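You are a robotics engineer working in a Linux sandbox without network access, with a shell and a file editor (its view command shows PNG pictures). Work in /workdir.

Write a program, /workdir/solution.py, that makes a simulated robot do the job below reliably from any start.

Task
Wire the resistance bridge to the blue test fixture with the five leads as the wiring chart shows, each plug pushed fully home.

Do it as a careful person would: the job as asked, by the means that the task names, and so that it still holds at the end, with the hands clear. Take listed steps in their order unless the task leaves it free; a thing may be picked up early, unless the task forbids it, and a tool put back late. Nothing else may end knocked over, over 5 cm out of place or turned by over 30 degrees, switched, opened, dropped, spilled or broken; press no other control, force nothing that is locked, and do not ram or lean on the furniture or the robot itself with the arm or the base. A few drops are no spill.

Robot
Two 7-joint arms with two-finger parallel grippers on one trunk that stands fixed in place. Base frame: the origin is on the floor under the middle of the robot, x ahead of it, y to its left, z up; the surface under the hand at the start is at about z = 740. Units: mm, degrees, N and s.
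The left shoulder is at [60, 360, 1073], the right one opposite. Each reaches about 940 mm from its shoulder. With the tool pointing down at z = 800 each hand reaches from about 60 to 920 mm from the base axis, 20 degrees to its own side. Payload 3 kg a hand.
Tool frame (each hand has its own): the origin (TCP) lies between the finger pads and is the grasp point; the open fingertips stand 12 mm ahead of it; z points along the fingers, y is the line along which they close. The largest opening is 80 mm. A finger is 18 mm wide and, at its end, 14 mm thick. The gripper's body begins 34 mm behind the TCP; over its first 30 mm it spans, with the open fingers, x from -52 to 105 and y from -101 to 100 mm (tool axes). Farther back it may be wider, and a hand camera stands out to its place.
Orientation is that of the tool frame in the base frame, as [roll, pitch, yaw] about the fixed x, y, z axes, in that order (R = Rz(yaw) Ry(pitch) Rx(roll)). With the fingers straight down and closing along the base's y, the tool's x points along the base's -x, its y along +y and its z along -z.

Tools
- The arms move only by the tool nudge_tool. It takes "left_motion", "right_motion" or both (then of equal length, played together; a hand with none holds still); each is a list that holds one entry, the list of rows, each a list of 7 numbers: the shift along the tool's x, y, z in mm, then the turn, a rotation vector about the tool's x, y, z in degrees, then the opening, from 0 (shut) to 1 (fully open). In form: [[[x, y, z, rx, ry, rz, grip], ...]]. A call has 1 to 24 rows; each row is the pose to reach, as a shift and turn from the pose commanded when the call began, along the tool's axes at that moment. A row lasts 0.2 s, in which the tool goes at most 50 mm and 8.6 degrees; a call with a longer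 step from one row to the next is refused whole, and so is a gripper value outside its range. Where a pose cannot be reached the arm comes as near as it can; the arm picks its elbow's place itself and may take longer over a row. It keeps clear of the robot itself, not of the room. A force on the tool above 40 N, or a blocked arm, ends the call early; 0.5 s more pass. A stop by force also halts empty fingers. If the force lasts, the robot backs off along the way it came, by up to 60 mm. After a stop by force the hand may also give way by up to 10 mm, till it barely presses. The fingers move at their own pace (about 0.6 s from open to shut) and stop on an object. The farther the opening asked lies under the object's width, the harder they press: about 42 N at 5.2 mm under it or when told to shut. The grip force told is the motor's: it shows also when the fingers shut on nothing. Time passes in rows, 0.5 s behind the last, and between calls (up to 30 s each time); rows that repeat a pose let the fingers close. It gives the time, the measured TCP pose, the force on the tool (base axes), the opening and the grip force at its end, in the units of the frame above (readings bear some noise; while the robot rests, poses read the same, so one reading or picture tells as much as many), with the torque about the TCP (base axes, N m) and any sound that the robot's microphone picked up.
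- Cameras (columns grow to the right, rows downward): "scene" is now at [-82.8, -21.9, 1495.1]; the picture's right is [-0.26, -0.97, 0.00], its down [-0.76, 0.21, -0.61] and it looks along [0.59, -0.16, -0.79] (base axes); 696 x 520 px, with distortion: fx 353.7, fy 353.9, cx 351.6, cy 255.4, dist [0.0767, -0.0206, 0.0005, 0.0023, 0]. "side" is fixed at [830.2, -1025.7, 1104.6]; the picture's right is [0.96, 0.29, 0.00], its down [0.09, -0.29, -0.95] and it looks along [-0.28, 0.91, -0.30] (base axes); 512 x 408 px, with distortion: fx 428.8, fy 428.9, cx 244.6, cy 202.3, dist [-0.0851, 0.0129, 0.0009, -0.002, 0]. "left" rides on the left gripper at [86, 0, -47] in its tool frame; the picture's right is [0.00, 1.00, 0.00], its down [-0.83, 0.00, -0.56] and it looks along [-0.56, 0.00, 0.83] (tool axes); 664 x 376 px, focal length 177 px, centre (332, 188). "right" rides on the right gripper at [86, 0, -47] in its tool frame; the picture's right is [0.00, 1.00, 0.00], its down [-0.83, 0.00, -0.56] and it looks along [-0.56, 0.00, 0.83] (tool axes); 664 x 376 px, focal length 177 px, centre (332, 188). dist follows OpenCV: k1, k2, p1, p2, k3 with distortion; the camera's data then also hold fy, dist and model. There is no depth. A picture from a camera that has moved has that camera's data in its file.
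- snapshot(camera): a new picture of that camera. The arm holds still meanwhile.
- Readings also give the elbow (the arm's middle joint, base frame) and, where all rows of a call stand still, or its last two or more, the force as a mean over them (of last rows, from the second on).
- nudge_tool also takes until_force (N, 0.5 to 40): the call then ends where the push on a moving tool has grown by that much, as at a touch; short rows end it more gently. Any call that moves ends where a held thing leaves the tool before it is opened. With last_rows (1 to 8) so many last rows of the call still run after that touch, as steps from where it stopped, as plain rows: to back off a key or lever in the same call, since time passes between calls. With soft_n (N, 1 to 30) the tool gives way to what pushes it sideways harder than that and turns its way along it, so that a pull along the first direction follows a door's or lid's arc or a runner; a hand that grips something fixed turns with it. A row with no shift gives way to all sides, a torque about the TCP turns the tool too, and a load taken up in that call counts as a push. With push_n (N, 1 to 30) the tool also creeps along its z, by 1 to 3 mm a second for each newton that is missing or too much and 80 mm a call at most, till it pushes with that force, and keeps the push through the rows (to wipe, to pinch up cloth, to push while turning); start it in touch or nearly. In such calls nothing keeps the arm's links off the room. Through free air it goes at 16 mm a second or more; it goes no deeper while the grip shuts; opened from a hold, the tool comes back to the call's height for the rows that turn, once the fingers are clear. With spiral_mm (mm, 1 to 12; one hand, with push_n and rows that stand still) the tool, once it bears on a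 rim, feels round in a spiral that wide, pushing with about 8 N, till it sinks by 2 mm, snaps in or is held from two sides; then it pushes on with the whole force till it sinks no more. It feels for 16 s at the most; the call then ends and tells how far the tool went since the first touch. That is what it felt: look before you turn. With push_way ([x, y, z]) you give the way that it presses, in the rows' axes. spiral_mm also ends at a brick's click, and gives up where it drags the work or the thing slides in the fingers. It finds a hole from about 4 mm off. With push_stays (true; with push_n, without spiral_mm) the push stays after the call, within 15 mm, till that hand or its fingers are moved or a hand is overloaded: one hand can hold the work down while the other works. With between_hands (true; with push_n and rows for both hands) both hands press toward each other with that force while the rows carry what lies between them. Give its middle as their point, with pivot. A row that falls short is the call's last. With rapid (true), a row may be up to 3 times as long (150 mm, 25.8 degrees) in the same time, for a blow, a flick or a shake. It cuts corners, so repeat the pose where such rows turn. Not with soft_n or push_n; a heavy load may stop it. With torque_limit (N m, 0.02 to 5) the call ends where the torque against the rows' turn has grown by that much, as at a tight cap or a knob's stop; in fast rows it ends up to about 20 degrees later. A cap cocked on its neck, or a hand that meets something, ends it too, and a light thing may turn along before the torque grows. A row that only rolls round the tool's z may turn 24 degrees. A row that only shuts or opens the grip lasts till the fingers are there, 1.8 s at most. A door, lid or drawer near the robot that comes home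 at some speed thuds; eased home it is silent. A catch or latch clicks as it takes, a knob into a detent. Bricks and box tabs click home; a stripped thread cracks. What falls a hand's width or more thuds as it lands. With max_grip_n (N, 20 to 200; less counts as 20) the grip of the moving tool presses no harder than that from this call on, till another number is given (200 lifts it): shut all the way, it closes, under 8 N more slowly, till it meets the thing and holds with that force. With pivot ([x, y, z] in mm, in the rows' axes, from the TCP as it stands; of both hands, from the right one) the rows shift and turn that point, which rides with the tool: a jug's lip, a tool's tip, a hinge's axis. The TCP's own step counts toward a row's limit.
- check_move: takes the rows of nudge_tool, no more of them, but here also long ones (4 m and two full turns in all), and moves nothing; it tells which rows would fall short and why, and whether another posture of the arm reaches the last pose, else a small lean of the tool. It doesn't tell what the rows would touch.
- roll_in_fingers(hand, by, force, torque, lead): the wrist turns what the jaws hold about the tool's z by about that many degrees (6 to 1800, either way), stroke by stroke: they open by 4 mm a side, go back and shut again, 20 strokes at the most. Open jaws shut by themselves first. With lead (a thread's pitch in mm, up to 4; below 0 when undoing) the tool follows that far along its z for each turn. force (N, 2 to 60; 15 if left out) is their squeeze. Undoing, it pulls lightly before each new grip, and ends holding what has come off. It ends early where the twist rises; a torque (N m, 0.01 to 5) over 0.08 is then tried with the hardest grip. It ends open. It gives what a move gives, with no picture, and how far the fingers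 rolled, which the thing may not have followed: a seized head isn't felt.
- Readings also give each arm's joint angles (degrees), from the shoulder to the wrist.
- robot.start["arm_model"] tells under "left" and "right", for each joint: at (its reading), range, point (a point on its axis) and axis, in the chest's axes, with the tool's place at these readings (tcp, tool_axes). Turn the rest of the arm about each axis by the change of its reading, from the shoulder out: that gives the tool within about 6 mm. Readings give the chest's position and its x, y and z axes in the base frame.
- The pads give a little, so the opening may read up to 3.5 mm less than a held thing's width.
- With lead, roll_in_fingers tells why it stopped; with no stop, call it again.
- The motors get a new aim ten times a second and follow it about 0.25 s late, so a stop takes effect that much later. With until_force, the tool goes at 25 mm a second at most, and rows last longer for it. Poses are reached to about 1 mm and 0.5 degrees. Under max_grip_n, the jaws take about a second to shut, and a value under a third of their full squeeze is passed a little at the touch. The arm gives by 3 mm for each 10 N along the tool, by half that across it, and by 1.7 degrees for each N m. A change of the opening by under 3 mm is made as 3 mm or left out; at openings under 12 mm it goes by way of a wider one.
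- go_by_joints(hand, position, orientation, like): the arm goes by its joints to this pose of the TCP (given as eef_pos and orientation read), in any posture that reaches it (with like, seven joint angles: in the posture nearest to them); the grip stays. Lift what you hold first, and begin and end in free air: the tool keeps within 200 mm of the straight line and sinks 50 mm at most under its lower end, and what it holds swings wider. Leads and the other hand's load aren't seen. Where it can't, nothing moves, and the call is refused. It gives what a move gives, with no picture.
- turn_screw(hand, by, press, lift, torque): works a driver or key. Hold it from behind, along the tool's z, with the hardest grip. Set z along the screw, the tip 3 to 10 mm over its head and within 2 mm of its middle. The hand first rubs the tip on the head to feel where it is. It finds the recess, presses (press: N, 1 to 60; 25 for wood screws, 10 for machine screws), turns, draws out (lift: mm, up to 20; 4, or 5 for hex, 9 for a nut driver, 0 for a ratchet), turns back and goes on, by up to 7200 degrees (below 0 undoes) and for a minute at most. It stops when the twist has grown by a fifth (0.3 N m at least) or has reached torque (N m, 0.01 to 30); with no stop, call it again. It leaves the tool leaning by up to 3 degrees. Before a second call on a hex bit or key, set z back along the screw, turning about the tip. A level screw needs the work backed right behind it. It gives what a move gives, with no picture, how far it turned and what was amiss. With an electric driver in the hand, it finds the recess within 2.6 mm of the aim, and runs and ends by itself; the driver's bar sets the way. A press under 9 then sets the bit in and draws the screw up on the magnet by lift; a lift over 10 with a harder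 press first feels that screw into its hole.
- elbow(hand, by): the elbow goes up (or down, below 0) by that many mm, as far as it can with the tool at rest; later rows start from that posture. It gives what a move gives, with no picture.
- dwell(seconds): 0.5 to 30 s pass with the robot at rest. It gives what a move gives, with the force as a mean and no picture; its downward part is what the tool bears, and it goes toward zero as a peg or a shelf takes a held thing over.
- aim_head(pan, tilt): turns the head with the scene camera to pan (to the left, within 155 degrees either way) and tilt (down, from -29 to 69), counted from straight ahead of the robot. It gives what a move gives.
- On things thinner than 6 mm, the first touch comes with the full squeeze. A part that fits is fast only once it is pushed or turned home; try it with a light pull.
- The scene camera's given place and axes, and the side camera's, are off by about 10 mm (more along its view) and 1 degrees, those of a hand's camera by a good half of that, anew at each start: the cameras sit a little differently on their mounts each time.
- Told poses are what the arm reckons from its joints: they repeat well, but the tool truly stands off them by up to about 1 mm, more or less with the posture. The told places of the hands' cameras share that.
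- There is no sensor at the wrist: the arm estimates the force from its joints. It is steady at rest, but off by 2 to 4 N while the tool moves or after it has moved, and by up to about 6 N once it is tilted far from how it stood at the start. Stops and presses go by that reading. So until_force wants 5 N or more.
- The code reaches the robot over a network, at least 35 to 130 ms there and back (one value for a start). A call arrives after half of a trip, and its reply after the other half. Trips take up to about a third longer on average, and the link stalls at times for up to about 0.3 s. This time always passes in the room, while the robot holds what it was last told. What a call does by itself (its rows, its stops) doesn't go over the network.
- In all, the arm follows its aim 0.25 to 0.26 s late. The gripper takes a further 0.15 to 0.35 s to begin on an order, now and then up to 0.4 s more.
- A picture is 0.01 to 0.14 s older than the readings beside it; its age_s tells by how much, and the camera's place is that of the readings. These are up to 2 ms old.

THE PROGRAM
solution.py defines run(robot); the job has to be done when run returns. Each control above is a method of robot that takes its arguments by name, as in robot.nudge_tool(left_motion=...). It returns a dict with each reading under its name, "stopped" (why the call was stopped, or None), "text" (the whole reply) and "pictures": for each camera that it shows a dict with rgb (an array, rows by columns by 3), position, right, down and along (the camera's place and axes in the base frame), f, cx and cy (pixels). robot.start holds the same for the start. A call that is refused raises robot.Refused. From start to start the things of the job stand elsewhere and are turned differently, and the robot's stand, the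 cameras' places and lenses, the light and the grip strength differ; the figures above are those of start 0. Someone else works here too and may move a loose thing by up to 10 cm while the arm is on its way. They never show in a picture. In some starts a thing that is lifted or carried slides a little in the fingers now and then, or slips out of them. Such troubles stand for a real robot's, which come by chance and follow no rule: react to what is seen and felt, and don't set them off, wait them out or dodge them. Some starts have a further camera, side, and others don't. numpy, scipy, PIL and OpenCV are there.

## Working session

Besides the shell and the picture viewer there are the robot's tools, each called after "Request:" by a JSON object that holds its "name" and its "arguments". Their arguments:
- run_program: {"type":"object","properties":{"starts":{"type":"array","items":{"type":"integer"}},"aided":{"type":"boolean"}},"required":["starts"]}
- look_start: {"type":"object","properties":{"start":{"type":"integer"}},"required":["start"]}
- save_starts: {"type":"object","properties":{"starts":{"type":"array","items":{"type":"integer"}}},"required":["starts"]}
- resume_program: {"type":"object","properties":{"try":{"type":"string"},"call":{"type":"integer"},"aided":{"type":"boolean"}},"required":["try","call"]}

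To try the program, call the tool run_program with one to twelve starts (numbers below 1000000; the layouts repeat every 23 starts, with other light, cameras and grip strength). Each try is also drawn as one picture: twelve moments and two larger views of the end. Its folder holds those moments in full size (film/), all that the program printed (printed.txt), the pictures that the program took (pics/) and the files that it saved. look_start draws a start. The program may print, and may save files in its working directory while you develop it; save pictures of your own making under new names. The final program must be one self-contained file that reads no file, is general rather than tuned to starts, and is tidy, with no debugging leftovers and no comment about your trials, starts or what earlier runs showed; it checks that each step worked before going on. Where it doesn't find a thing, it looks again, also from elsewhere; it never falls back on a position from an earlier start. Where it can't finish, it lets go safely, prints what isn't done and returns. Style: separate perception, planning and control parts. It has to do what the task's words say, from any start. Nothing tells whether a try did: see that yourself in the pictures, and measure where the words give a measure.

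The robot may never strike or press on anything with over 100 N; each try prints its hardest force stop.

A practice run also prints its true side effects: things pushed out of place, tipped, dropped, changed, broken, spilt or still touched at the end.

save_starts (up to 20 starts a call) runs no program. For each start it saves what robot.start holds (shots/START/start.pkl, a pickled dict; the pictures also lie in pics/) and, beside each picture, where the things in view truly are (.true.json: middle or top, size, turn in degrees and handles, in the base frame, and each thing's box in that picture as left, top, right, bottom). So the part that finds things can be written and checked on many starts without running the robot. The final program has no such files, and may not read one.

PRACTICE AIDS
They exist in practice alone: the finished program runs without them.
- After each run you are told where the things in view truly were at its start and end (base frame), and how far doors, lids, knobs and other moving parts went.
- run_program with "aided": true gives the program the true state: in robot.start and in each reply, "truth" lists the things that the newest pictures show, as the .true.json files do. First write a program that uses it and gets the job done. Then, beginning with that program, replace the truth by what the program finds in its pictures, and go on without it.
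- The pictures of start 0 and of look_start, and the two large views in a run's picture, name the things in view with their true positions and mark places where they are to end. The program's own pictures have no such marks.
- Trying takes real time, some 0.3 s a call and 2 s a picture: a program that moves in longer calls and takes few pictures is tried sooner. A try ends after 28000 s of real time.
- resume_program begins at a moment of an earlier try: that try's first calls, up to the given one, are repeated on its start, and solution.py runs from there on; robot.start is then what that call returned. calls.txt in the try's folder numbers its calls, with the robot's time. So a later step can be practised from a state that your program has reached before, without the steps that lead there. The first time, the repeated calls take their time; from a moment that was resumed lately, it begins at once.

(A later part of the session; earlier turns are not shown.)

View /workdir/v/a.png

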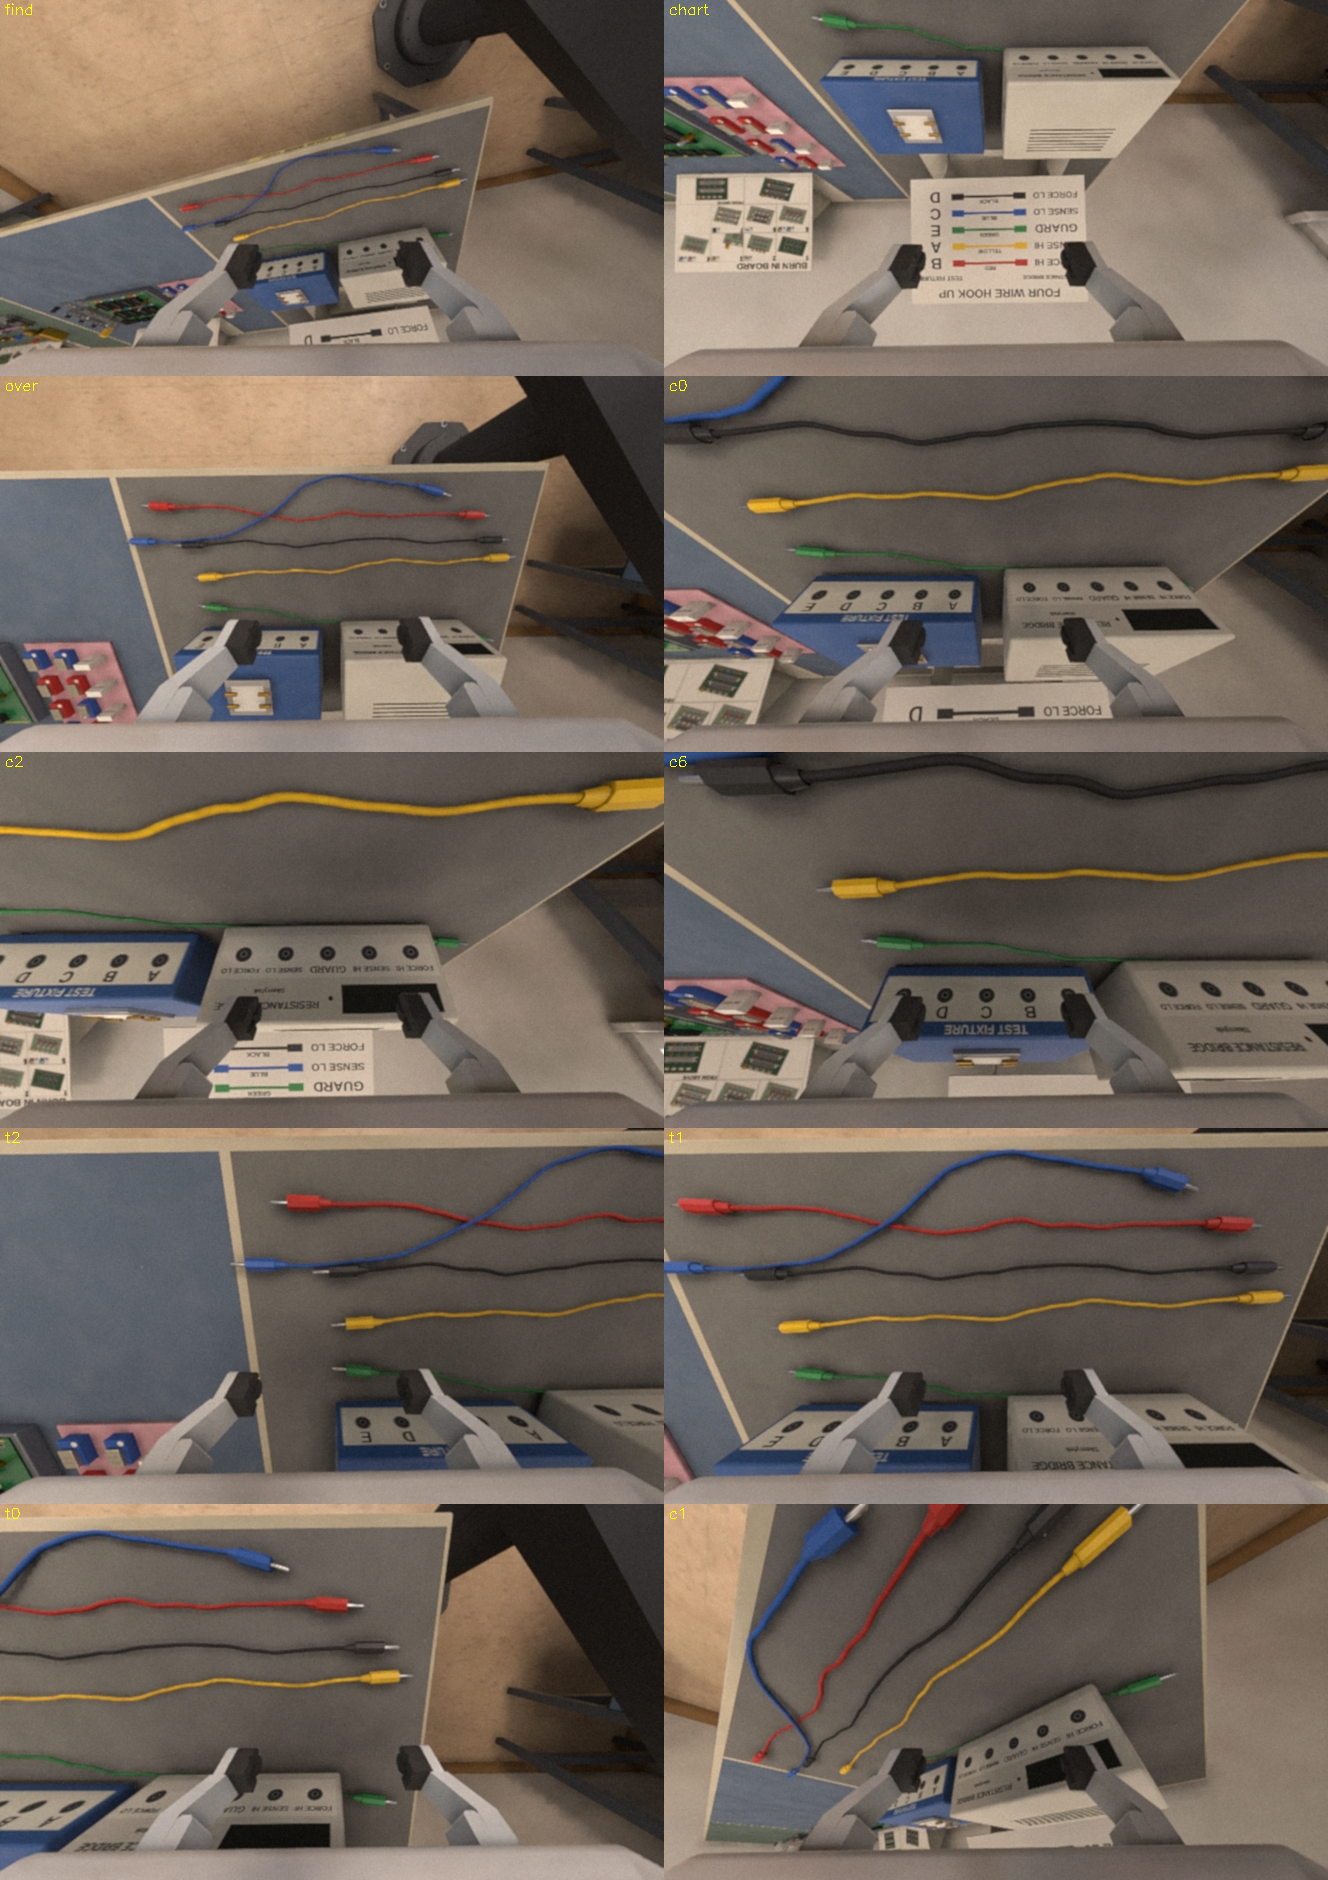

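Request:
{"name": "run_program", "arguments": {"starts": [0,1,2,3,4,5,6,7,8,10], "aided": true}}

```text
start 0: the program ran to its end; ended at 35 s after 33 calls; force stops 0; side effects: none; picture: runs/008_start0/film.png
truly, at the start (base frame, mm): blue test lead middle [515.0, -334.0, 742.0]; blue banana plug middle [340.0, -147.0, 746.0], turned 43.0 degrees; blue banana plug middle [690.0, -522.0, 746.0], turned 43.0 degrees; red test lead middle [503.0, -242.0, 742.0]; red banana plug middle [311.0, -71.0, 746.0], turned 48.0 degrees; red banana plug middle [694.0, -412.0, 746.0], turned 48.0 degrees; black test lead middle [607.0, -281.0, 744.0]; black banana plug middle [436.0, -99.0, 746.0], turned 32.0 degrees; black banana plug middle [799.0, -446.0, 746.0], turned 41.0 degrees; yellow test lead middle [542.0, -223.0, 743.0]; yellow banana plug middle [347.0, -57.0, 746.0], turned 50.0 degrees; yellow banana plug middle [746.0, -373.0, 747.0], turned 67.0 degrees; green test lead middle [642.0, -186.0, 742.0]; green banana plug middle [471.0, 5.0, 746.0], turned 42.0 degrees; green banana plug middle [813.0, -377.0, 746.0], turned 42.0 degrees; resistance bridge middle [608.0, 11.0, 792.0], turned -45.0 degrees
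truly, at the end (base frame, mm): blue test lead middle [515.0, -334.0, 742.0]; blue banana plug middle [340.0, -147.0, 746.0], turned 43.0 degrees; blue banana plug middle [690.0, -522.0, 746.0], turned 43.0 degrees; red test lead middle [503.0, -242.0, 742.0]; red banana plug middle [311.0, -71.0, 746.0], turned 48.0 degrees; red banana plug middle [694.0, -412.0, 746.0], turned 48.0 degrees; black test lead middle [607.0, -281.0, 744.0]; black banana plug middle [436.0, -99.0, 746.0], turned 32.0 degrees; black banana plug middle [799.0, -446.0, 746.0], turned 41.0 degrees; yellow test lead middle [542.0, -223.0, 743.0]; yellow banana plug middle [347.0, -57.0, 746.0], turned 50.0 degrees; yellow banana plug middle [746.0, -373.0, 747.0], turned 67.0 degrees; green test lead middle [642.0, -186.0, 742.0]; green banana plug middle [471.0, 5.0, 746.0], turned 42.0 degrees; green banana plug middle [813.0, -377.0, 746.0], turned 42.0 degrees; resistance bridge middle [608.0, 11.0, 792.0], turned -45.0 degrees

start 1: the program ran to its end; ended at 33 s after 33 calls; force stops 0; side effects: none; picture: runs/008_start1/film.png
truly, at the start (base frame, mm): blue test lead middle [568.0, -229.0, 742.0]; blue banana plug middle [402.0, -34.0, 746.0], turned 41.0 degrees; blue banana plug middle [735.0, -424.0, 746.0], turned 41.0 degrees; red test lead middle [606.0, -206.0, 742.0]; red banana plug middle [435.0, -15.0, 746.0], turned 42.0 degrees; red banana plug middle [777.0, -397.0, 746.0], turned 42.0 degrees; black test lead middle [632.0, -170.0, 742.0]; black banana plug middle [451.0, 12.0, 746.0], turned 45.0 degrees; black banana plug middle [812.0, -352.0, 746.0], turned 45.0 degrees; yellow test lead middle [624.0, -107.0, 742.0]; yellow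 banana plug middle [437.0, 69.0, 746.0], turned 47.0 degrees; yellow banana plug middle [811.0, -283.0, 746.0], turned 47.0 degrees; green test lead middle [702.0, -132.0, 742.0]; green banana plug middle [510.0, 38.0, 746.0], turned 49.0 degrees; green banana plug middle [894.0, -302.0, 746.0], turned 49.0 degrees; resistance bridge middle [679.0, 82.0, 792.0], turned -45.0 degrees
truly, at the end (base frame, mm): blue test lead middle [568.0, -229.0, 742.0]; blue banana plug middle [402.0, -34.0, 746.0], turned 41.0 degrees; blue banana plug middle [735.0, -424.0, 746.0], turned 41.0 degrees; red test lead middle [606.0, -206.0, 742.0]; red banana plug middle [435.0, -15.0, 746.0], turned 42.0 degrees; red banana plug middle [777.0, -397.0, 746.0], turned 42.0 degrees; black test lead middle [632.0, -170.0, 742.0]; black banana plug middle [451.0, 12.0, 746.0], turned 45.0 degrees; black banana plug middle [812.0, -352.0, 746.0], turned 45.0 degrees; yellow test lead middle [624.0, -107.0, 742.0]; yellow banana plug middle [437.0, 69.0, 746.0], turned 47.0 degrees; yellow banana plug middle [811.0, -283.0, 746.0], turned 47.0 degrees; green test lead middle [702.0, -132.0, 742.0]; green banana plug middle [510.0, 38.0, 746.0], turned 49.0 degrees; green banana plug middle [894.0, -302.0, 746.0], turned 49.0 degrees; resistance bridge middle [679.0, 82.0, 792.0], turned -45.0 degrees

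start 2: the program ran to its end; ended at 32 s after 33 calls; force stops 0; side effects: none; picture: runs/008_start2/film.png
truly, at the start (base frame, mm): blue test lead middle [531.0, -196.0, 742.0]; blue banana plug middle [345.0, -20.0, 746.0], turned 47.0 degrees; blue banana plug middle [718.0, -372.0, 746.0], turned 47.0 degrees; red test lead middle [547.0, -133.0, 742.0]; red banana plug middle [368.0, 51.0, 746.0], turned 44.0 degrees; red banana plug middle [726.0, -317.0, 746.0], turned 44.0 degrees; black test lead middle [586.0, -121.0, 742.0]; black banana plug middle [405.0, 60.0, 746.0], turned 45.0 degrees; black banana plug middle [768.0, -302.0, 746.0], turned 45.0 degrees; yellow test lead middle [613.0, -84.0, 742.0]; yellow banana plug middle [433.0, 99.0, 746.0], turned 45.0 degrees; yellow banana plug middle [793.0, -267.0, 746.0], turned 45.0 degrees; green test lead middle [677.0, -67.0, 742.0]; green banana plug middle [493.0, 111.0, 746.0], turned 46.0 degrees; green banana plug middle [862.0, -245.0, 746.0], turned 46.0 degrees; resistance bridge middle [643.0, 117.0, 792.0], turned -45.0 degrees
truly, at the end (base frame, mm): blue test lead middle [531.0, -196.0, 742.0]; blue banana plug middle [345.0, -20.0, 746.0], turned 47.0 degrees; blue banana plug middle [718.0, -372.0, 746.0], turned 47.0 degrees; red test lead middle [547.0, -133.0, 742.0]; red banana plug middle [368.0, 51.0, 746.0], turned 44.0 degrees; red banana plug middle [726.0, -317.0, 746.0], turned 44.0 degrees; black test lead middle [586.0, -121.0, 742.0]; black banana plug middle [405.0, 60.0, 746.0], turned 45.0 degrees; black banana plug middle [768.0, -302.0, 746.0], turned 45.0 degrees; yellow test lead middle [613.0, -84.0, 742.0]; yellow banana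 plug middle [433.0, 99.0, 746.0], turned 45.0 degrees; yellow banana plug middle [793.0, -267.0, 746.0], turned 45.0 degrees; green test lead middle [677.0, -67.0, 742.0]; green banana plug middle [493.0, 111.0, 746.0], turned 46.0 degrees; green banana plug middle [862.0, -245.0, 746.0], turned 46.0 degrees; resistance bridge middle [643.0, 117.0, 792.0], turned -45.0 degrees

start 3: the program ran to its end; ended at 39 s after 33 calls; force stops 0; side effects: none; picture: runs/008_start3/film.png
truly, at the start (base frame, mm): blue test lead middle [563.0, -154.0, 742.0]; blue banana plug middle [371.0, 15.0, 746.0], turned 49.0 degrees; blue banana plug middle [756.0, -323.0, 746.0], turned 49.0 degrees; red test lead middle [659.0, -172.0, 742.0]; red banana plug middle [464.0, -5.0, 746.0], turned 49.0 degrees; red banana plug middle [853.0, -340.0, 746.0], turned 49.0 degrees; black test lead middle [750.0, -74.0, 742.0]; black banana plug middle [567.0, 106.0, 746.0], turned 45.0 degrees; black banana plug middle [933.0, -254.0, 746.0], turned 45.0 degrees; yellow test lead middle [618.0, -43.0, 742.0]; yellow banana plug middle [430.0, 132.0, 746.0], turned 47.0 degrees; yellow banana plug middle [805.0, -218.0, 746.0], turned 47.0 degrees; green test lead middle [660.0, -14.0, 742.0]; green banana plug middle [486.0, 174.0, 746.0], turned 43.0 degrees; green banana plug middle [834.0, -203.0, 746.0], turned 43.0 degrees; resistance bridge middle [679.0, 153.0, 792.0], turned -45.0 degrees
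truly, at the end (base frame, mm): blue test lead middle [563.0, -154.0, 742.0]; blue banana plug middle [371.0, 15.0, 746.0], turned 49.0 degrees; blue banana plug middle [756.0, -323.0, 746.0], turned 49.0 degrees; red test lead middle [659.0, -172.0, 742.0]; red banana plug middle [464.0, -5.0, 746.0], turned 49.0 degrees; red banana plug middle [853.0, -340.0, 746.0], turned 49.0 degrees; black test lead middle [750.0, -74.0, 742.0]; black banana plug middle [567.0, 106.0, 746.0], turned 45.0 degrees; black banana plug middle [933.0, -254.0, 746.0], turned 45.0 degrees; yellow test lead middle [618.0, -43.0, 742.0]; yellow banana plug middle [430.0, 132.0, 746.0], turned 47.0 degrees; yellow banana plug middle [805.0, -218.0, 746.0], turned 47.0 degrees; green test lead middle [660.0, -14.0, 742.0]; green banana plug middle [486.0, 174.0, 746.0], turned 43.0 degrees; green banana plug middle [834.0, -203.0, 746.0], turned 43.0 degrees; resistance bridge middle [679.0, 153.0, 792.0], turned -45.0 degrees

start 4: the program ran to its end; ended at 33 s after 33 calls; force stops 0; side effects: none; picture: runs/008_start4/film.png
truly, at the start (base frame, mm): blue test lead middle [498.0, -159.0, 742.0]; blue banana plug middle [313.0, 18.0, 746.0], turned 46.0 degrees; blue banana plug middle [684.0, -336.0, 746.0], turned 46.0 degrees; red test lead middle [528.0, -144.0, 742.0]; red banana plug middle [343.0, 35.0, 746.0], turned 46.0 degrees; red banana plug middle [712.0, -321.0, 746.0], turned 46.0 degrees; black test lead middle [529.0, -76.0, 742.0]; black banana plug middle [341.0, 98.0, 746.0], turned 47.0 degrees; black banana plug middle [718.0, -250.0, 746.0], turned 47.0 degrees; yellow test lead middle [594.0, -70.0, 742.0]; yellow banana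 plug middle [415.0, 113.0, 746.0], turned 44.0 degrees; yellow banana plug middle [774.0, -254.0, 746.0], turned 44.0 degrees; green test lead middle [633.0, -62.0, 742.0]; green banana plug middle [454.0, 122.0, 746.0], turned 44.0 degrees; green banana plug middle [811.0, -246.0, 746.0], turned 44.0 degrees; resistance bridge middle [608.0, 153.0, 792.0], turned -45.0 degrees
truly, at the end (base frame, mm): blue test lead middle [498.0, -159.0, 742.0]; blue banana plug middle [313.0, 18.0, 746.0], turned 46.0 degrees; blue banana plug middle [684.0, -336.0, 746.0], turned 46.0 degrees; red test lead middle [528.0, -144.0, 742.0]; red banana plug middle [343.0, 35.0, 746.0], turned 46.0 degrees; red banana plug middle [712.0, -321.0, 746.0], turned 46.0 degrees; black test lead middle [529.0, -76.0, 742.0]; black banana plug middle [341.0, 98.0, 746.0], turned 47.0 degrees; black banana plug middle [718.0, -250.0, 746.0], turned 47.0 degrees; yellow test lead middle [594.0, -70.0, 742.0]; yellow banana plug middle [415.0, 113.0, 746.0], turned 44.0 degrees; yellow banana plug middle [774.0, -254.0, 746.0], turned 44.0 degrees; green test lead middle [633.0, -62.0, 742.0]; green banana plug middle [454.0, 122.0, 746.0], turned 44.0 degrees; green banana plug middle [811.0, -246.0, 746.0], turned 44.0 degrees; resistance bridge middle [608.0, 153.0, 792.0], turned -45.0 degrees

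start 5: the program ran to its end; ended at 36 s after 33 calls; force stops 0; side effects: none; picture: runs/008_start5/film.png
truly, at the start (base frame, mm): blue test lead middle [585.0, -184.0, 742.0]; blue banana plug middle [397.0, -9.0, 746.0], turned 47.0 degrees; blue banana plug middle [773.0, -358.0, 746.0], turned 47.0 degrees; red test lead middle [631.0, -157.0, 742.0]; red banana plug middle [442.0, 16.0, 746.0], turned 47.0 degrees; red banana plug middle [820.0, -330.0, 746.0], turned 47.0 degrees; black test lead middle [584.0, -72.0, 742.0]; black banana plug middle [400.0, 107.0, 746.0], turned 46.0 degrees; black banana plug middle [767.0, -251.0, 746.0], turned 46.0 degrees; yellow test lead middle [619.0, -27.0, 743.0]; yellow banana plug middle [428.0, 143.0, 746.0], turned 47.0 degrees; yellow banana plug middle [831.0, -166.0, 747.0], turned 70.0 degrees; green test lead middle [697.0, -71.0, 742.0]; green banana plug middle [538.0, 130.0, 746.0], turned 38.0 degrees; green banana plug middle [857.0, -272.0, 746.0], turned 42.0 degrees; resistance bridge middle [679.0, 153.0, 792.0], turned -45.0 degrees
truly, at the end (base frame, mm): blue test lead middle [585.0, -184.0, 742.0]; blue banana plug middle [397.0, -9.0, 746.0], turned 47.0 degrees; blue banana plug middle [773.0, -358.0, 746.0], turned 47.0 degrees; red test lead middle [631.0, -157.0, 742.0]; red banana plug middle [442.0, 16.0, 746.0], turned 47.0 degrees; red banana plug middle [820.0, -330.0, 746.0], turned 47.0 degrees; black test lead middle [584.0, -72.0, 742.0]; black banana plug middle [400.0, 107.0, 746.0], turned 46.0 degrees; black banana plug middle [767.0, -251.0, 746.0], turned 46.0 degrees; yellow test lead middle [619.0, -27.0, 743.0]; yellow banana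 plug middle [428.0, 143.0, 746.0], turned 47.0 degrees; yellow banana plug middle [831.0, -166.0, 747.0], turned 70.0 degrees; green test lead middle [697.0, -71.0, 742.0]; green banana plug middle [538.0, 130.0, 746.0], turned 38.0 degrees; green banana plug middle [857.0, -272.0, 746.0], turned 42.0 degrees; resistance bridge middle [679.0, 153.0, 792.0], turned -45.0 degrees

start 6: the program ran to its end; ended at 33 s after 33 calls; force stops 0; side effects: none; picture: runs/008_start6/film.png
truly, at the start (base frame, mm): blue test lead middle [492.0, -82.0, 742.0]; blue banana plug middle [296.0, 84.0, 746.0], turned 50.0 degrees; blue banana plug middle [687.0, -248.0, 746.0], turned 50.0 degrees; red test lead middle [524.0, -42.0, 742.0]; red banana plug middle [343.0, 140.0, 746.0], turned 45.0 degrees; red banana plug middle [705.0, -223.0, 746.0], turned 45.0 degrees; black test lead middle [619.0, -52.0, 743.0]; black banana plug middle [421.0, 111.0, 746.0], turned 51.0 degrees; black banana plug middle [820.0, -211.0, 746.0], turned 50.0 degrees; yellow test lead middle [571.0, 14.0, 742.0]; yellow banana plug middle [396.0, 193.0, 746.0], turned 59.0 degrees; yellow banana plug middle [713.0, -198.0, 746.0], turned 39.0 degrees; green test lead middle [594.0, 54.0, 742.0]; green banana plug middle [421.0, 243.0, 746.0], turned 43.0 degrees; green banana plug middle [768.0, -135.0, 746.0], turned 43.0 degrees; resistance bridge middle [608.0, 223.0, 792.0], turned -45.0 degrees
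truly, at the end (base frame, mm): blue test lead middle [492.0, -82.0, 742.0]; blue banana plug middle [296.0, 84.0, 746.0], turned 50.0 degrees; blue banana plug middle [687.0, -248.0, 746.0], turned 50.0 degrees; red test lead middle [524.0, -42.0, 742.0]; red banana plug middle [343.0, 140.0, 746.0], turned 45.0 degrees; red banana plug middle [705.0, -223.0, 746.0], turned 45.0 degrees; black test lead middle [619.0, -52.0, 743.0]; black banana plug middle [421.0, 111.0, 746.0], turned 51.0 degrees; black banana plug middle [820.0, -211.0, 746.0], turned 50.0 degrees; yellow test lead middle [571.0, 14.0, 742.0]; yellow banana plug middle [396.0, 193.0, 746.0], turned 59.0 degrees; yellow banana plug middle [713.0, -198.0, 746.0], turned 39.0 degrees; green test lead middle [594.0, 54.0, 742.0]; green banana plug middle [421.0, 243.0, 746.0], turned 43.0 degrees; green banana plug middle [768.0, -135.0, 746.0], turned 43.0 degrees; resistance bridge middle [608.0, 223.0, 792.0], turned -45.0 degrees

start 7: the program ran to its end; ended at 31 s after 33 calls; force stops 0; side effects: none; picture: runs/008_start7/film.png
truly, at the start (base frame, mm): blue test lead middle [516.0, -267.0, 742.0]; blue banana plug middle [339.0, -81.0, 746.0], turned 44.0 degrees; blue banana plug middle [692.0, -454.0, 746.0], turned 44.0 degrees; red test lead middle [586.0, -228.0, 743.0]; red banana plug middle [389.0, -65.0, 746.0], turned 51.0 degrees; red banana plug middle [786.0, -387.0, 746.0], turned 49.0 degrees; black test lead middle [511.0, -151.0, 742.0]; black banana plug middle [327.0, 24.0, 746.0], turned 46.0 degrees; black banana plug middle [643.0, -361.0, 746.0], turned 14.0 degrees; yellow test lead middle [567.0, -136.0, 742.0]; yellow banana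 plug middle [377.0, 37.0, 746.0], turned 48.0 degrees; yellow banana plug middle [757.0, -308.0, 746.0], turned 48.0 degrees; green test lead middle [614.0, -98.0, 742.0]; green banana plug middle [430.0, 80.0, 746.0], turned 46.0 degrees; green banana plug middle [797.0, -277.0, 746.0], turned 46.0 degrees; resistance bridge middle [608.0, 82.0, 792.0], turned -45.0 degrees
truly, at the end (base frame, mm): blue test lead middle [516.0, -267.0, 742.0]; blue banana plug middle [339.0, -81.0, 746.0], turned 44.0 degrees; blue banana plug middle [692.0, -454.0, 746.0], turned 44.0 degrees; red test lead middle [586.0, -228.0, 743.0]; red banana plug middle [389.0, -65.0, 746.0], turned 51.0 degrees; red banana plug middle [786.0, -387.0, 746.0], turned 49.0 degrees; black test lead middle [511.0, -151.0, 742.0]; black banana plug middle [327.0, 24.0, 746.0], turned 46.0 degrees; black banana plug middle [643.0, -361.0, 746.0], turned 14.0 degrees; yellow test lead middle [567.0, -136.0, 742.0]; yellow banana plug middle [377.0, 37.0, 746.0], turned 48.0 degrees; yellow banana plug middle [757.0, -308.0, 746.0], turned 48.0 degrees; green test lead middle [614.0, -98.0, 742.0]; green banana plug middle [430.0, 80.0, 746.0], turned 46.0 degrees; green banana plug middle [797.0, -277.0, 746.0], turned 46.0 degrees; resistance bridge middle [608.0, 82.0, 792.0], turned -45.0 degrees

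start 8: the program ran to its end; ended at 32 s after 33 calls; force stops 0; side effects: none; picture: runs/008_start8/film.png
truly, at the start (base frame, mm): blue test lead middle [588.0, -228.0, 742.0]; blue banana plug middle [402.0, -51.0, 746.0], turned 46.0 degrees; blue banana plug middle [773.0, -406.0, 746.0], turned 46.0 degrees; red test lead middle [590.0, -166.0, 742.0]; red banana plug middle [408.0, 15.0, 746.0], turned 45.0 degrees; red banana plug middle [772.0, -347.0, 746.0], turned 45.0 degrees; black test lead middle [688.0, -233.0, 745.0]; black banana plug middle [514.0, -55.0, 746.0], turned 35.0 degrees; black banana plug middle [905.0, -364.0, 746.0], turned 59.0 degrees; yellow test lead middle [612.0, -143.0, 742.0]; yellow banana plug middle [434.0, 41.0, 746.0], turned 47.0 degrees; yellow banana plug middle [794.0, -322.0, 746.0], turned 54.0 degrees; green test lead middle [678.0, -106.0, 742.0]; green banana plug middle [503.0, 81.0, 746.0], turned 43.0 degrees; green banana plug middle [853.0, -293.0, 746.0], turned 43.0 degrees; resistance bridge middle [679.0, 82.0, 792.0], turned -45.0 degrees
truly, at the end (base frame, mm): blue test lead middle [588.0, -228.0, 742.0]; blue banana plug middle [402.0, -51.0, 746.0], turned 46.0 degrees; blue banana plug middle [773.0, -406.0, 746.0], turned 46.0 degrees; red test lead middle [590.0, -166.0, 742.0]; red banana plug middle [408.0, 15.0, 746.0], turned 45.0 degrees; red banana plug middle [772.0, -347.0, 746.0], turned 45.0 degrees; black test lead middle [688.0, -233.0, 745.0]; black banana plug middle [514.0, -55.0, 746.0], turned 35.0 degrees; black banana plug middle [905.0, -364.0, 746.0], turned 59.0 degrees; yellow test lead middle [612.0, -143.0, 742.0]; yellow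 banana plug middle [434.0, 41.0, 746.0], turned 47.0 degrees; yellow banana plug middle [794.0, -322.0, 746.0], turned 54.0 degrees; green test lead middle [678.0, -106.0, 742.0]; green banana plug middle [503.0, 81.0, 746.0], turned 43.0 degrees; green banana plug middle [853.0, -293.0, 746.0], turned 43.0 degrees; resistance bridge middle [679.0, 82.0, 792.0], turned -45.0 degrees

start 10: the program ran to its end; ended at 32 s after 33 calls; force stops 0; side effects: none; picture: runs/008_start10/film.png
truly, at the start (base frame, mm): blue test lead middle [557.0, -288.0, 742.0]; blue banana plug middle [377.0, -106.0, 746.0], turned 45.0 degrees; blue banana plug middle [738.0, -470.0, 746.0], turned 45.0 degrees; red test lead middle [658.0, -244.0, 743.0]; red banana plug middle [444.0, -109.0, 747.0], turned 73.0 degrees; red banana plug middle [856.0, -407.0, 746.0], turned 53.0 degrees; black test lead middle [587.0, -214.0, 742.0]; black banana plug middle [419.0, -24.0, 746.0], turned 48.0 degrees; black banana plug middle [774.0, -386.0, 746.0], turned 50.0 degrees; yellow test lead middle [608.0, -161.0, 742.0]; yellow banana plug middle [428.0, 21.0, 746.0], turned 44.0 degrees; yellow banana plug middle [806.0, -321.0, 746.0], turned 61.0 degrees; green test lead middle [693.0, -150.0, 742.0]; green banana plug middle [505.0, 25.0, 746.0], turned 47.0 degrees; green banana plug middle [880.0, -324.0, 746.0], turned 47.0 degrees; resistance bridge middle [643.0, 47.0, 792.0], turned -45.0 degrees
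truly, at the end (base frame, mm): blue test lead middle [557.0, -288.0, 742.0]; blue banana plug middle [377.0, -106.0, 746.0], turned 45.0 degrees; blue banana plug middle [738.0, -470.0, 746.0], turned 45.0 degrees; red test lead middle [658.0, -244.0, 743.0]; red banana plug middle [444.0, -109.0, 747.0], turned 73.0 degrees; red banana plug middle [856.0, -407.0, 746.0], turned 53.0 degrees; black test lead middle [587.0, -214.0, 742.0]; black banana plug middle [419.0, -24.0, 746.0], turned 48.0 degrees; black banana plug middle [774.0, -386.0, 746.0], turned 50.0 degrees; yellow test lead middle [608.0, -161.0, 742.0]; yellow banana plug middle [428.0, 21.0, 746.0], turned 44.0 degrees; yellow banana plug middle [806.0, -321.0, 746.0], turned 61.0 degrees; green test lead middle [693.0, -150.0, 742.0]; green banana plug middle [505.0, 25.0, 746.0], turned 47.0 degrees; green banana plug middle [880.0, -324.0, 746.0], turned 47.0 degrees; resistance bridge middle [643.0, 47.0, 792.0], turned -45.0 degrees
```

Request:
{"name": "run_program", "arguments": {"starts": [11,12,14,15,16,18,19,21,22], "aided": true}}

```text
start 11: the program ran to its end; ended at 35 s after 33 calls; force stops 0; side effects: none; picture: runs/009_start11/film.png
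truly, at the start (base frame, mm): blue test lead middle [554.0, -144.0, 742.0]; blue banana plug middle [386.0, 50.0, 746.0], turned 41.0 degrees; blue banana plug middle [722.0, -338.0, 746.0], turned 41.0 degrees; red test lead middle [592.0, -104.0, 742.0]; red banana plug middle [413.0, 80.0, 746.0], turned 44.0 degrees; red banana plug middle [771.0, -287.0, 746.0], turned 44.0 degrees; black test lead middle [595.0, -54.0, 742.0]; black banana plug middle [415.0, 128.0, 746.0], turned 45.0 degrees; black banana plug middle [775.0, -237.0, 746.0], turned 45.0 degrees; yellow test lead middle [634.0, -40.0, 742.0]; yellow banana plug middle [452.0, 140.0, 746.0], turned 45.0 degrees; yellow banana plug middle [817.0, -220.0, 746.0], turned 45.0 degrees; green test lead middle [671.0, -19.0, 742.0]; green banana plug middle [490.0, 163.0, 746.0], turned 45.0 degrees; green banana plug middle [850.0, -202.0, 746.0], turned 45.0 degrees; resistance bridge middle [679.0, 153.0, 792.0], turned -45.0 degrees
truly, at the end (base frame, mm): blue test lead middle [554.0, -144.0, 742.0]; blue banana plug middle [386.0, 50.0, 746.0], turned 41.0 degrees; blue banana plug middle [722.0, -338.0, 746.0], turned 41.0 degrees; red test lead middle [592.0, -104.0, 742.0]; red banana plug middle [413.0, 80.0, 746.0], turned 44.0 degrees; red banana plug middle [771.0, -287.0, 746.0], turned 44.0 degrees; black test lead middle [595.0, -54.0, 742.0]; black banana plug middle [415.0, 128.0, 746.0], turned 45.0 degrees; black banana plug middle [775.0, -237.0, 746.0], turned 45.0 degrees; yellow test lead middle [634.0, -40.0, 742.0]; yellow banana plug middle [452.0, 140.0, 746.0], turned 45.0 degrees; yellow banana plug middle [817.0, -220.0, 746.0], turned 45.0 degrees; green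 test lead middle [671.0, -19.0, 742.0]; green banana plug middle [490.0, 163.0, 746.0], turned 45.0 degrees; green banana plug middle [850.0, -202.0, 746.0], turned 45.0 degrees; resistance bridge middle [679.0, 153.0, 792.0], turned -45.0 degrees

start 12: the program ran to its end; ended at 31 s after 33 calls; force stops 0; side effects: none; picture: runs/009_start12/film.png
truly, at the start (base frame, mm): blue test lead middle [516.0, -168.0, 742.0]; blue banana plug middle [333.0, 12.0, 746.0], turned 46.0 degrees; blue banana plug middle [699.0, -348.0, 746.0], turned 46.0 degrees; red test lead middle [524.0, -112.0, 742.0]; red banana plug middle [343.0, 69.0, 746.0], turned 45.0 degrees; red banana plug middle [705.0, -294.0, 746.0], turned 45.0 degrees; black test lead middle [592.0, -125.0, 742.0]; black banana plug middle [414.0, 59.0, 746.0], turned 44.0 degrees; black banana plug middle [771.0, -309.0, 746.0], turned 44.0 degrees; yellow test lead middle [560.0, -54.0, 742.0]; yellow banana plug middle [379.0, 127.0, 746.0], turned 45.0 degrees; yellow banana plug middle [741.0, -236.0, 746.0], turned 45.0 degrees; green test lead middle [637.0, -20.0, 742.0]; green banana plug middle [437.0, 140.0, 746.0], turned 51.0 degrees; green banana plug middle [837.0, -181.0, 746.0], turned 51.0 degrees; resistance bridge middle [608.0, 153.0, 792.0], turned -45.0 degrees
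truly, at the end (base frame, mm): blue test lead middle [516.0, -168.0, 742.0]; blue banana plug middle [333.0, 12.0, 746.0], turned 46.0 degrees; blue banana plug middle [699.0, -348.0, 746.0], turned 46.0 degrees; red test lead middle [524.0, -112.0, 742.0]; red banana plug middle [343.0, 69.0, 746.0], turned 45.0 degrees; red banana plug middle [705.0, -294.0, 746.0], turned 45.0 degrees; black test lead middle [592.0, -125.0, 742.0]; black banana plug middle [414.0, 59.0, 746.0], turned 44.0 degrees; black banana plug middle [771.0, -309.0, 746.0], turned 44.0 degrees; yellow test lead middle [560.0, -54.0, 742.0]; yellow banana plug middle [379.0, 127.0, 746.0], turned 45.0 degrees; yellow banana plug middle [741.0, -236.0, 746.0], turned 45.0 degrees; green test lead middle [637.0, -20.0, 742.0]; green banana plug middle [437.0, 140.0, 746.0], turned 51.0 degrees; green banana plug middle [837.0, -181.0, 746.0], turned 51.0 degrees; resistance bridge middle [608.0, 153.0, 792.0], turned -45.0 degrees

start 14: the program ran to its end; ended at 31 s after 33 calls; force stops 0; side effects: none; picture: runs/009_start14/film.png
truly, at the start (base frame, mm): blue test lead middle [633.0, -318.0, 743.0]; blue banana plug middle [415.0, -194.0, 746.0], turned 75.0 degrees; blue banana plug middle [826.0, -487.0, 746.0], turned 47.0 degrees; red test lead middle [559.0, -273.0, 742.0]; red banana plug middle [395.0, -76.0, 746.0], turned 42.0 degrees; red banana plug middle [724.0, -470.0, 746.0], turned 40.0 degrees; black test lead middle [658.0, -274.0, 742.0]; black banana plug middle [472.0, -97.0, 746.0], turned 46.0 degrees; black banana plug middle [843.0, -451.0, 746.0], turned 46.0 degrees; yellow test lead middle [616.0, -187.0, 742.0]; yellow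 banana plug middle [441.0, 1.0, 746.0], turned 43.0 degrees; yellow banana plug middle [791.0, -375.0, 746.0], turned 43.0 degrees; green test lead middle [660.0, -148.0, 742.0]; green banana plug middle [470.0, 24.0, 746.0], turned 48.0 degrees; green banana plug middle [850.0, -321.0, 746.0], turned 48.0 degrees; resistance bridge middle [679.0, 11.0, 792.0], turned -45.0 degrees
truly, at the end (base frame, mm): blue test lead middle [633.0, -318.0, 743.0]; blue banana plug middle [415.0, -194.0, 746.0], turned 75.0 degrees; blue banana plug middle [826.0, -487.0, 746.0], turned 47.0 degrees; red test lead middle [559.0, -273.0, 742.0]; red banana plug middle [395.0, -76.0, 746.0], turned 42.0 degrees; red banana plug middle [724.0, -470.0, 746.0], turned 40.0 degrees; black test lead middle [658.0, -274.0, 742.0]; black banana plug middle [472.0, -97.0, 746.0], turned 46.0 degrees; black banana plug middle [843.0, -451.0, 746.0], turned 46.0 degrees; yellow test lead middle [616.0, -187.0, 742.0]; yellow banana plug middle [441.0, 1.0, 746.0], turned 43.0 degrees; yellow banana plug middle [791.0, -375.0, 746.0], turned 43.0 degrees; green test lead middle [660.0, -148.0, 742.0]; green banana plug middle [470.0, 24.0, 746.0], turned 48.0 degrees; green banana plug middle [850.0, -321.0, 746.0], turned 48.0 degrees; resistance bridge middle [679.0, 11.0, 792.0], turned -45.0 degrees

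start 15: the program ran to its end; ended at 34 s after 33 calls; force stops 0; side effects: none; picture: runs/009_start15/film.png
truly, at the start (base frame, mm): blue test lead middle [520.0, -241.0, 742.0]; blue banana plug middle [345.0, -54.0, 746.0], turned 43.0 degrees; blue banana plug middle [695.0, -429.0, 746.0], turned 43.0 degrees; red test lead middle [600.0, -265.0, 742.0]; red banana plug middle [418.0, -84.0, 746.0], turned 45.0 degrees; red banana plug middle [781.0, -446.0, 746.0], turned 45.0 degrees; black test lead middle [682.0, -223.0, 743.0]; black banana plug middle [472.0, -82.0, 747.0], turned 47.0 degrees; black banana plug middle [897.0, -357.0, 747.0], turned 50.0 degrees; yellow test lead middle [583.0, -171.0, 742.0]; yellow banana plug middle [402.0, 11.0, 746.0], turned 45.0 degrees; yellow banana plug middle [758.0, -358.0, 746.0], turned 40.0 degrees; green test lead middle [622.0, -133.0, 743.0]; green banana plug middle [448.0, 54.0, 746.0], turned 45.0 degrees; green banana plug middle [768.0, -342.0, 746.0], turned 32.0 degrees; resistance bridge middle [643.0, 47.0, 792.0], turned -45.0 degrees
truly, at the end (base frame, mm): blue test lead middle [520.0, -241.0, 742.0]; blue banana plug middle [345.0, -54.0, 746.0], turned 43.0 degrees; blue banana plug middle [695.0, -429.0, 746.0], turned 43.0 degrees; red test lead middle [600.0, -265.0, 742.0]; red banana plug middle [418.0, -84.0, 746.0], turned 45.0 degrees; red banana plug middle [781.0, -446.0, 746.0], turned 45.0 degrees; black test lead middle [682.0, -223.0, 743.0]; black banana plug middle [472.0, -82.0, 747.0], turned 47.0 degrees; black banana plug middle [897.0, -357.0, 747.0], turned 50.0 degrees; yellow test lead middle [583.0, -171.0, 742.0]; yellow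 banana plug middle [402.0, 11.0, 746.0], turned 45.0 degrees; yellow banana plug middle [758.0, -358.0, 746.0], turned 40.0 degrees; green test lead middle [622.0, -133.0, 743.0]; green banana plug middle [448.0, 54.0, 746.0], turned 45.0 degrees; green banana plug middle [768.0, -342.0, 746.0], turned 32.0 degrees; resistance bridge middle [643.0, 47.0, 792.0], turned -45.0 degrees

start 16: the program ran to its end; ended at 31 s after 33 calls; force stops 0; side effects: none; picture: runs/009_start16/film.png
truly, at the start (base frame, mm): blue test lead middle [511.0, -222.0, 742.0]; blue banana plug middle [328.0, -43.0, 746.0], turned 46.0 degrees; blue banana plug middle [695.0, -402.0, 746.0], turned 46.0 degrees; red test lead middle [559.0, -219.0, 742.0]; red banana plug middle [378.0, -37.0, 746.0], turned 45.0 degrees; red banana plug middle [741.0, -400.0, 746.0], turned 45.0 degrees; black test lead middle [592.0, -197.0, 742.0]; black banana plug middle [406.0, -20.0, 746.0], turned 46.0 degrees; black banana plug middle [777.0, -374.0, 746.0], turned 46.0 degrees; yellow test lead middle [621.0, -169.0, 742.0]; yellow banana plug middle [440.0, 13.0, 746.0], turned 45.0 degrees; yellow banana plug middle [801.0, -352.0, 746.0], turned 45.0 degrees; green test lead middle [666.0, -142.0, 742.0]; green banana plug middle [496.0, 50.0, 746.0], turned 42.0 degrees; green banana plug middle [837.0, -333.0, 746.0], turned 42.0 degrees; resistance bridge middle [643.0, 47.0, 792.0], turned -45.0 degrees
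truly, at the end (base frame, mm): blue test lead middle [511.0, -222.0, 742.0]; blue banana plug middle [328.0, -43.0, 746.0], turned 46.0 degrees; blue banana plug middle [695.0, -402.0, 746.0], turned 46.0 degrees; red test lead middle [559.0, -219.0, 742.0]; red banana plug middle [378.0, -37.0, 746.0], turned 45.0 degrees; red banana plug middle [741.0, -400.0, 746.0], turned 45.0 degrees; black test lead middle [592.0, -197.0, 742.0]; black banana plug middle [406.0, -20.0, 746.0], turned 46.0 degrees; black banana plug middle [777.0, -374.0, 746.0], turned 46.0 degrees; yellow test lead middle [621.0, -169.0, 742.0]; yellow banana plug middle [440.0, 13.0, 746.0], turned 45.0 degrees; yellow banana plug middle [801.0, -352.0, 746.0], turned 45.0 degrees; green test lead middle [666.0, -142.0, 742.0]; green banana plug middle [496.0, 50.0, 746.0], turned 42.0 degrees; green banana plug middle [837.0, -333.0, 746.0], turned 42.0 degrees; resistance bridge middle [643.0, 47.0, 792.0], turned -45.0 degrees

start 18: the program ran to its end; ended at 32 s after 33 calls; force stops 0; side effects: none; picture: runs/009_start18/film.png
truly, at the start (base frame, mm): blue test lead middle [579.0, -256.0, 742.0]; blue banana plug middle [400.0, -73.0, 746.0], turned 44.0 degrees; blue banana plug middle [759.0, -440.0, 746.0], turned 44.0 degrees; red test lead middle [576.0, -186.0, 742.0]; red banana plug middle [390.0, -9.0, 746.0], turned 46.0 degrees; red banana plug middle [761.0, -364.0, 746.0], turned 46.0 degrees; black test lead middle [624.0, -174.0, 742.0]; black banana plug middle [439.0, 4.0, 746.0], turned 46.0 degrees; black banana plug middle [808.0, -352.0, 746.0], turned 46.0 degrees; yellow test lead middle [636.0, -133.0, 742.0]; yellow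 banana plug middle [452.0, 44.0, 746.0], turned 46.0 degrees; yellow banana plug middle [821.0, -311.0, 746.0], turned 46.0 degrees; green test lead middle [663.0, -74.0, 742.0]; green banana plug middle [481.0, 106.0, 746.0], turned 45.0 degrees; green banana plug middle [845.0, -254.0, 746.0], turned 45.0 degrees; resistance bridge middle [679.0, 82.0, 792.0], turned -45.0 degrees
truly, at the end (base frame, mm): blue test lead middle [579.0, -256.0, 742.0]; blue banana plug middle [400.0, -73.0, 746.0], turned 44.0 degrees; blue banana plug middle [759.0, -440.0, 746.0], turned 44.0 degrees; red test lead middle [576.0, -186.0, 742.0]; red banana plug middle [390.0, -9.0, 746.0], turned 46.0 degrees; red banana plug middle [761.0, -364.0, 746.0], turned 46.0 degrees; black test lead middle [624.0, -174.0, 742.0]; black banana plug middle [439.0, 4.0, 746.0], turned 46.0 degrees; black banana plug middle [808.0, -352.0, 746.0], turned 46.0 degrees; yellow test lead middle [636.0, -133.0, 742.0]; yellow banana plug middle [452.0, 44.0, 746.0], turned 46.0 degrees; yellow banana plug middle [821.0, -311.0, 746.0], turned 46.0 degrees; green test lead middle [663.0, -74.0, 742.0]; green banana plug middle [481.0, 106.0, 746.0], turned 45.0 degrees; green banana plug middle [845.0, -254.0, 746.0], turned 45.0 degrees; resistance bridge middle [679.0, 82.0, 792.0], turned -45.0 degrees

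start 19: the program ran to its end; ended at 33 s after 33 calls; force stops 0; side effects: none; picture: runs/009_start19/film.png
truly, at the start (base frame, mm): blue test lead middle [515.0, -252.0, 742.0]; blue banana plug middle [341.0, -64.0, 746.0], turned 43.0 degrees; blue banana plug middle [690.0, -439.0, 746.0], turned 43.0 degrees; red test lead middle [588.0, -230.0, 742.0]; red banana plug middle [406.0, -50.0, 746.0], turned 45.0 degrees; red banana plug middle [771.0, -410.0, 746.0], turned 45.0 degrees; black test lead middle [549.0, -160.0, 742.0]; black banana plug middle [371.0, 25.0, 746.0], turned 44.0 degrees; black banana plug middle [726.0, -345.0, 746.0], turned 44.0 degrees; yellow test lead middle [580.0, -126.0, 742.0]; yellow banana plug middle [397.0, 54.0, 746.0], turned 45.0 degrees; yellow banana plug middle [763.0, -306.0, 746.0], turned 45.0 degrees; green test lead middle [651.0, -136.0, 742.0]; green banana plug middle [460.0, 36.0, 746.0], turned 48.0 degrees; green banana plug middle [841.0, -308.0, 746.0], turned 48.0 degrees; resistance bridge middle [608.0, 82.0, 792.0], turned -45.0 degrees
truly, at the end (base frame, mm): blue test lead middle [515.0, -252.0, 742.0]; blue banana plug middle [341.0, -64.0, 746.0], turned 43.0 degrees; blue banana plug middle [690.0, -439.0, 746.0], turned 43.0 degrees; red test lead middle [588.0, -230.0, 742.0]; red banana plug middle [406.0, -50.0, 746.0], turned 45.0 degrees; red banana plug middle [771.0, -410.0, 746.0], turned 45.0 degrees; black test lead middle [549.0, -160.0, 742.0]; black banana plug middle [371.0, 25.0, 746.0], turned 44.0 degrees; black banana plug middle [726.0, -345.0, 746.0], turned 44.0 degrees; yellow test lead middle [580.0, -126.0, 742.0]; yellow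 banana plug middle [397.0, 54.0, 746.0], turned 45.0 degrees; yellow banana plug middle [763.0, -306.0, 746.0], turned 45.0 degrees; green test lead middle [651.0, -136.0, 742.0]; green banana plug middle [460.0, 36.0, 746.0], turned 48.0 degrees; green banana plug middle [841.0, -308.0, 746.0], turned 48.0 degrees; resistance bridge middle [608.0, 82.0, 792.0], turned -45.0 degrees

start 21: the program ran to its end; ended at 32 s after 33 calls; force stops 0; side effects: none; picture: runs/009_start21/film.png
truly, at the start (base frame, mm): blue test lead middle [598.0, -184.0, 742.0]; blue banana plug middle [410.0, -9.0, 746.0], turned 47.0 degrees; blue banana plug middle [786.0, -358.0, 746.0], turned 47.0 degrees; red test lead middle [637.0, -170.0, 742.0]; red banana plug middle [451.0, 7.0, 746.0], turned 46.0 degrees; red banana plug middle [823.0, -346.0, 746.0], turned 46.0 degrees; black test lead middle [657.0, -115.0, 742.0]; black banana plug middle [471.0, 62.0, 746.0], turned 46.0 degrees; black banana plug middle [842.0, -293.0, 746.0], turned 46.0 degrees; yellow test lead middle [648.0, -59.0, 742.0]; yellow banana plug middle [467.0, 123.0, 746.0], turned 45.0 degrees; yellow banana plug middle [830.0, -240.0, 746.0], turned 45.0 degrees; green test lead middle [675.0, -32.0, 742.0]; green banana plug middle [494.0, 149.0, 746.0], turned 45.0 degrees; green banana plug middle [857.0, -213.0, 746.0], turned 45.0 degrees; resistance bridge middle [679.0, 153.0, 792.0], turned -45.0 degrees
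truly, at the end (base frame, mm): blue test lead middle [598.0, -184.0, 742.0]; blue banana plug middle [410.0, -9.0, 746.0], turned 47.0 degrees; blue banana plug middle [786.0, -358.0, 746.0], turned 47.0 degrees; red test lead middle [637.0, -170.0, 742.0]; red banana plug middle [451.0, 7.0, 746.0], turned 46.0 degrees; red banana plug middle [823.0, -346.0, 746.0], turned 46.0 degrees; black test lead middle [657.0, -115.0, 742.0]; black banana plug middle [471.0, 62.0, 746.0], turned 46.0 degrees; black banana plug middle [842.0, -293.0, 746.0], turned 46.0 degrees; yellow test lead middle [648.0, -59.0, 742.0]; yellow banana plug middle [467.0, 123.0, 746.0], turned 45.0 degrees; yellow banana plug middle [830.0, -240.0, 746.0], turned 45.0 degrees; green test lead middle [675.0, -32.0, 742.0]; green banana plug middle [494.0, 149.0, 746.0], turned 45.0 degrees; green banana plug middle [857.0, -213.0, 746.0], turned 45.0 degrees; resistance bridge middle [679.0, 153.0, 792.0], turned -45.0 degrees

start 22: the program ran to its end; ended at 33 s after 33 calls; force stops 0; side effects: none; picture: runs/009_start22/film.png
truly, at the start (base frame, mm): blue test lead middle [578.0, -153.0, 742.0]; blue banana plug middle [394.0, 25.0, 746.0], turned 46.0 degrees; blue banana plug middle [763.0, -332.0, 746.0], turned 46.0 degrees; red test lead middle [599.0, -130.0, 742.0]; red banana plug middle [413.0, 47.0, 746.0], turned 46.0 degrees; red banana plug middle [785.0, -306.0, 746.0], turned 46.0 degrees; black test lead middle [660.0, -139.0, 742.0]; black banana plug middle [476.0, 40.0, 746.0], turned 46.0 degrees; black banana plug middle [843.0, -319.0, 746.0], turned 46.0 degrees; yellow test lead middle [667.0, -86.0, 742.0]; yellow banana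 plug middle [489.0, 99.0, 746.0], turned 44.0 degrees; yellow banana plug middle [845.0, -271.0, 746.0], turned 44.0 degrees; green test lead middle [761.0, -93.0, 742.0]; green banana plug middle [585.0, 93.0, 746.0], turned 43.0 degrees; green banana plug middle [937.0, -280.0, 746.0], turned 43.0 degrees; resistance bridge middle [714.0, 117.0, 792.0], turned -45.0 degrees
truly, at the end (base frame, mm): blue test lead middle [578.0, -153.0, 742.0]; blue banana plug middle [394.0, 25.0, 746.0], turned 46.0 degrees; blue banana plug middle [763.0, -332.0, 746.0], turned 46.0 degrees; red test lead middle [599.0, -130.0, 742.0]; red banana plug middle [413.0, 47.0, 746.0], turned 46.0 degrees; red banana plug middle [785.0, -306.0, 746.0], turned 46.0 degrees; black test lead middle [660.0, -139.0, 742.0]; black banana plug middle [476.0, 40.0, 746.0], turned 46.0 degrees; black banana plug middle [843.0, -319.0, 746.0], turned 46.0 degrees; yellow test lead middle [667.0, -86.0, 742.0]; yellow banana plug middle [489.0, 99.0, 746.0], turned 44.0 degrees; yellow banana plug middle [845.0, -271.0, 746.0], turned 44.0 degrees; green test lead middle [761.0, -93.0, 742.0]; green banana plug middle [585.0, 93.0, 746.0], turned 43.0 degrees; green banana plug middle [937.0, -280.0, 746.0], turned 43.0 degrees; resistance bridge middle [714.0, 117.0, 792.0], turned -45.0 degrees
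```

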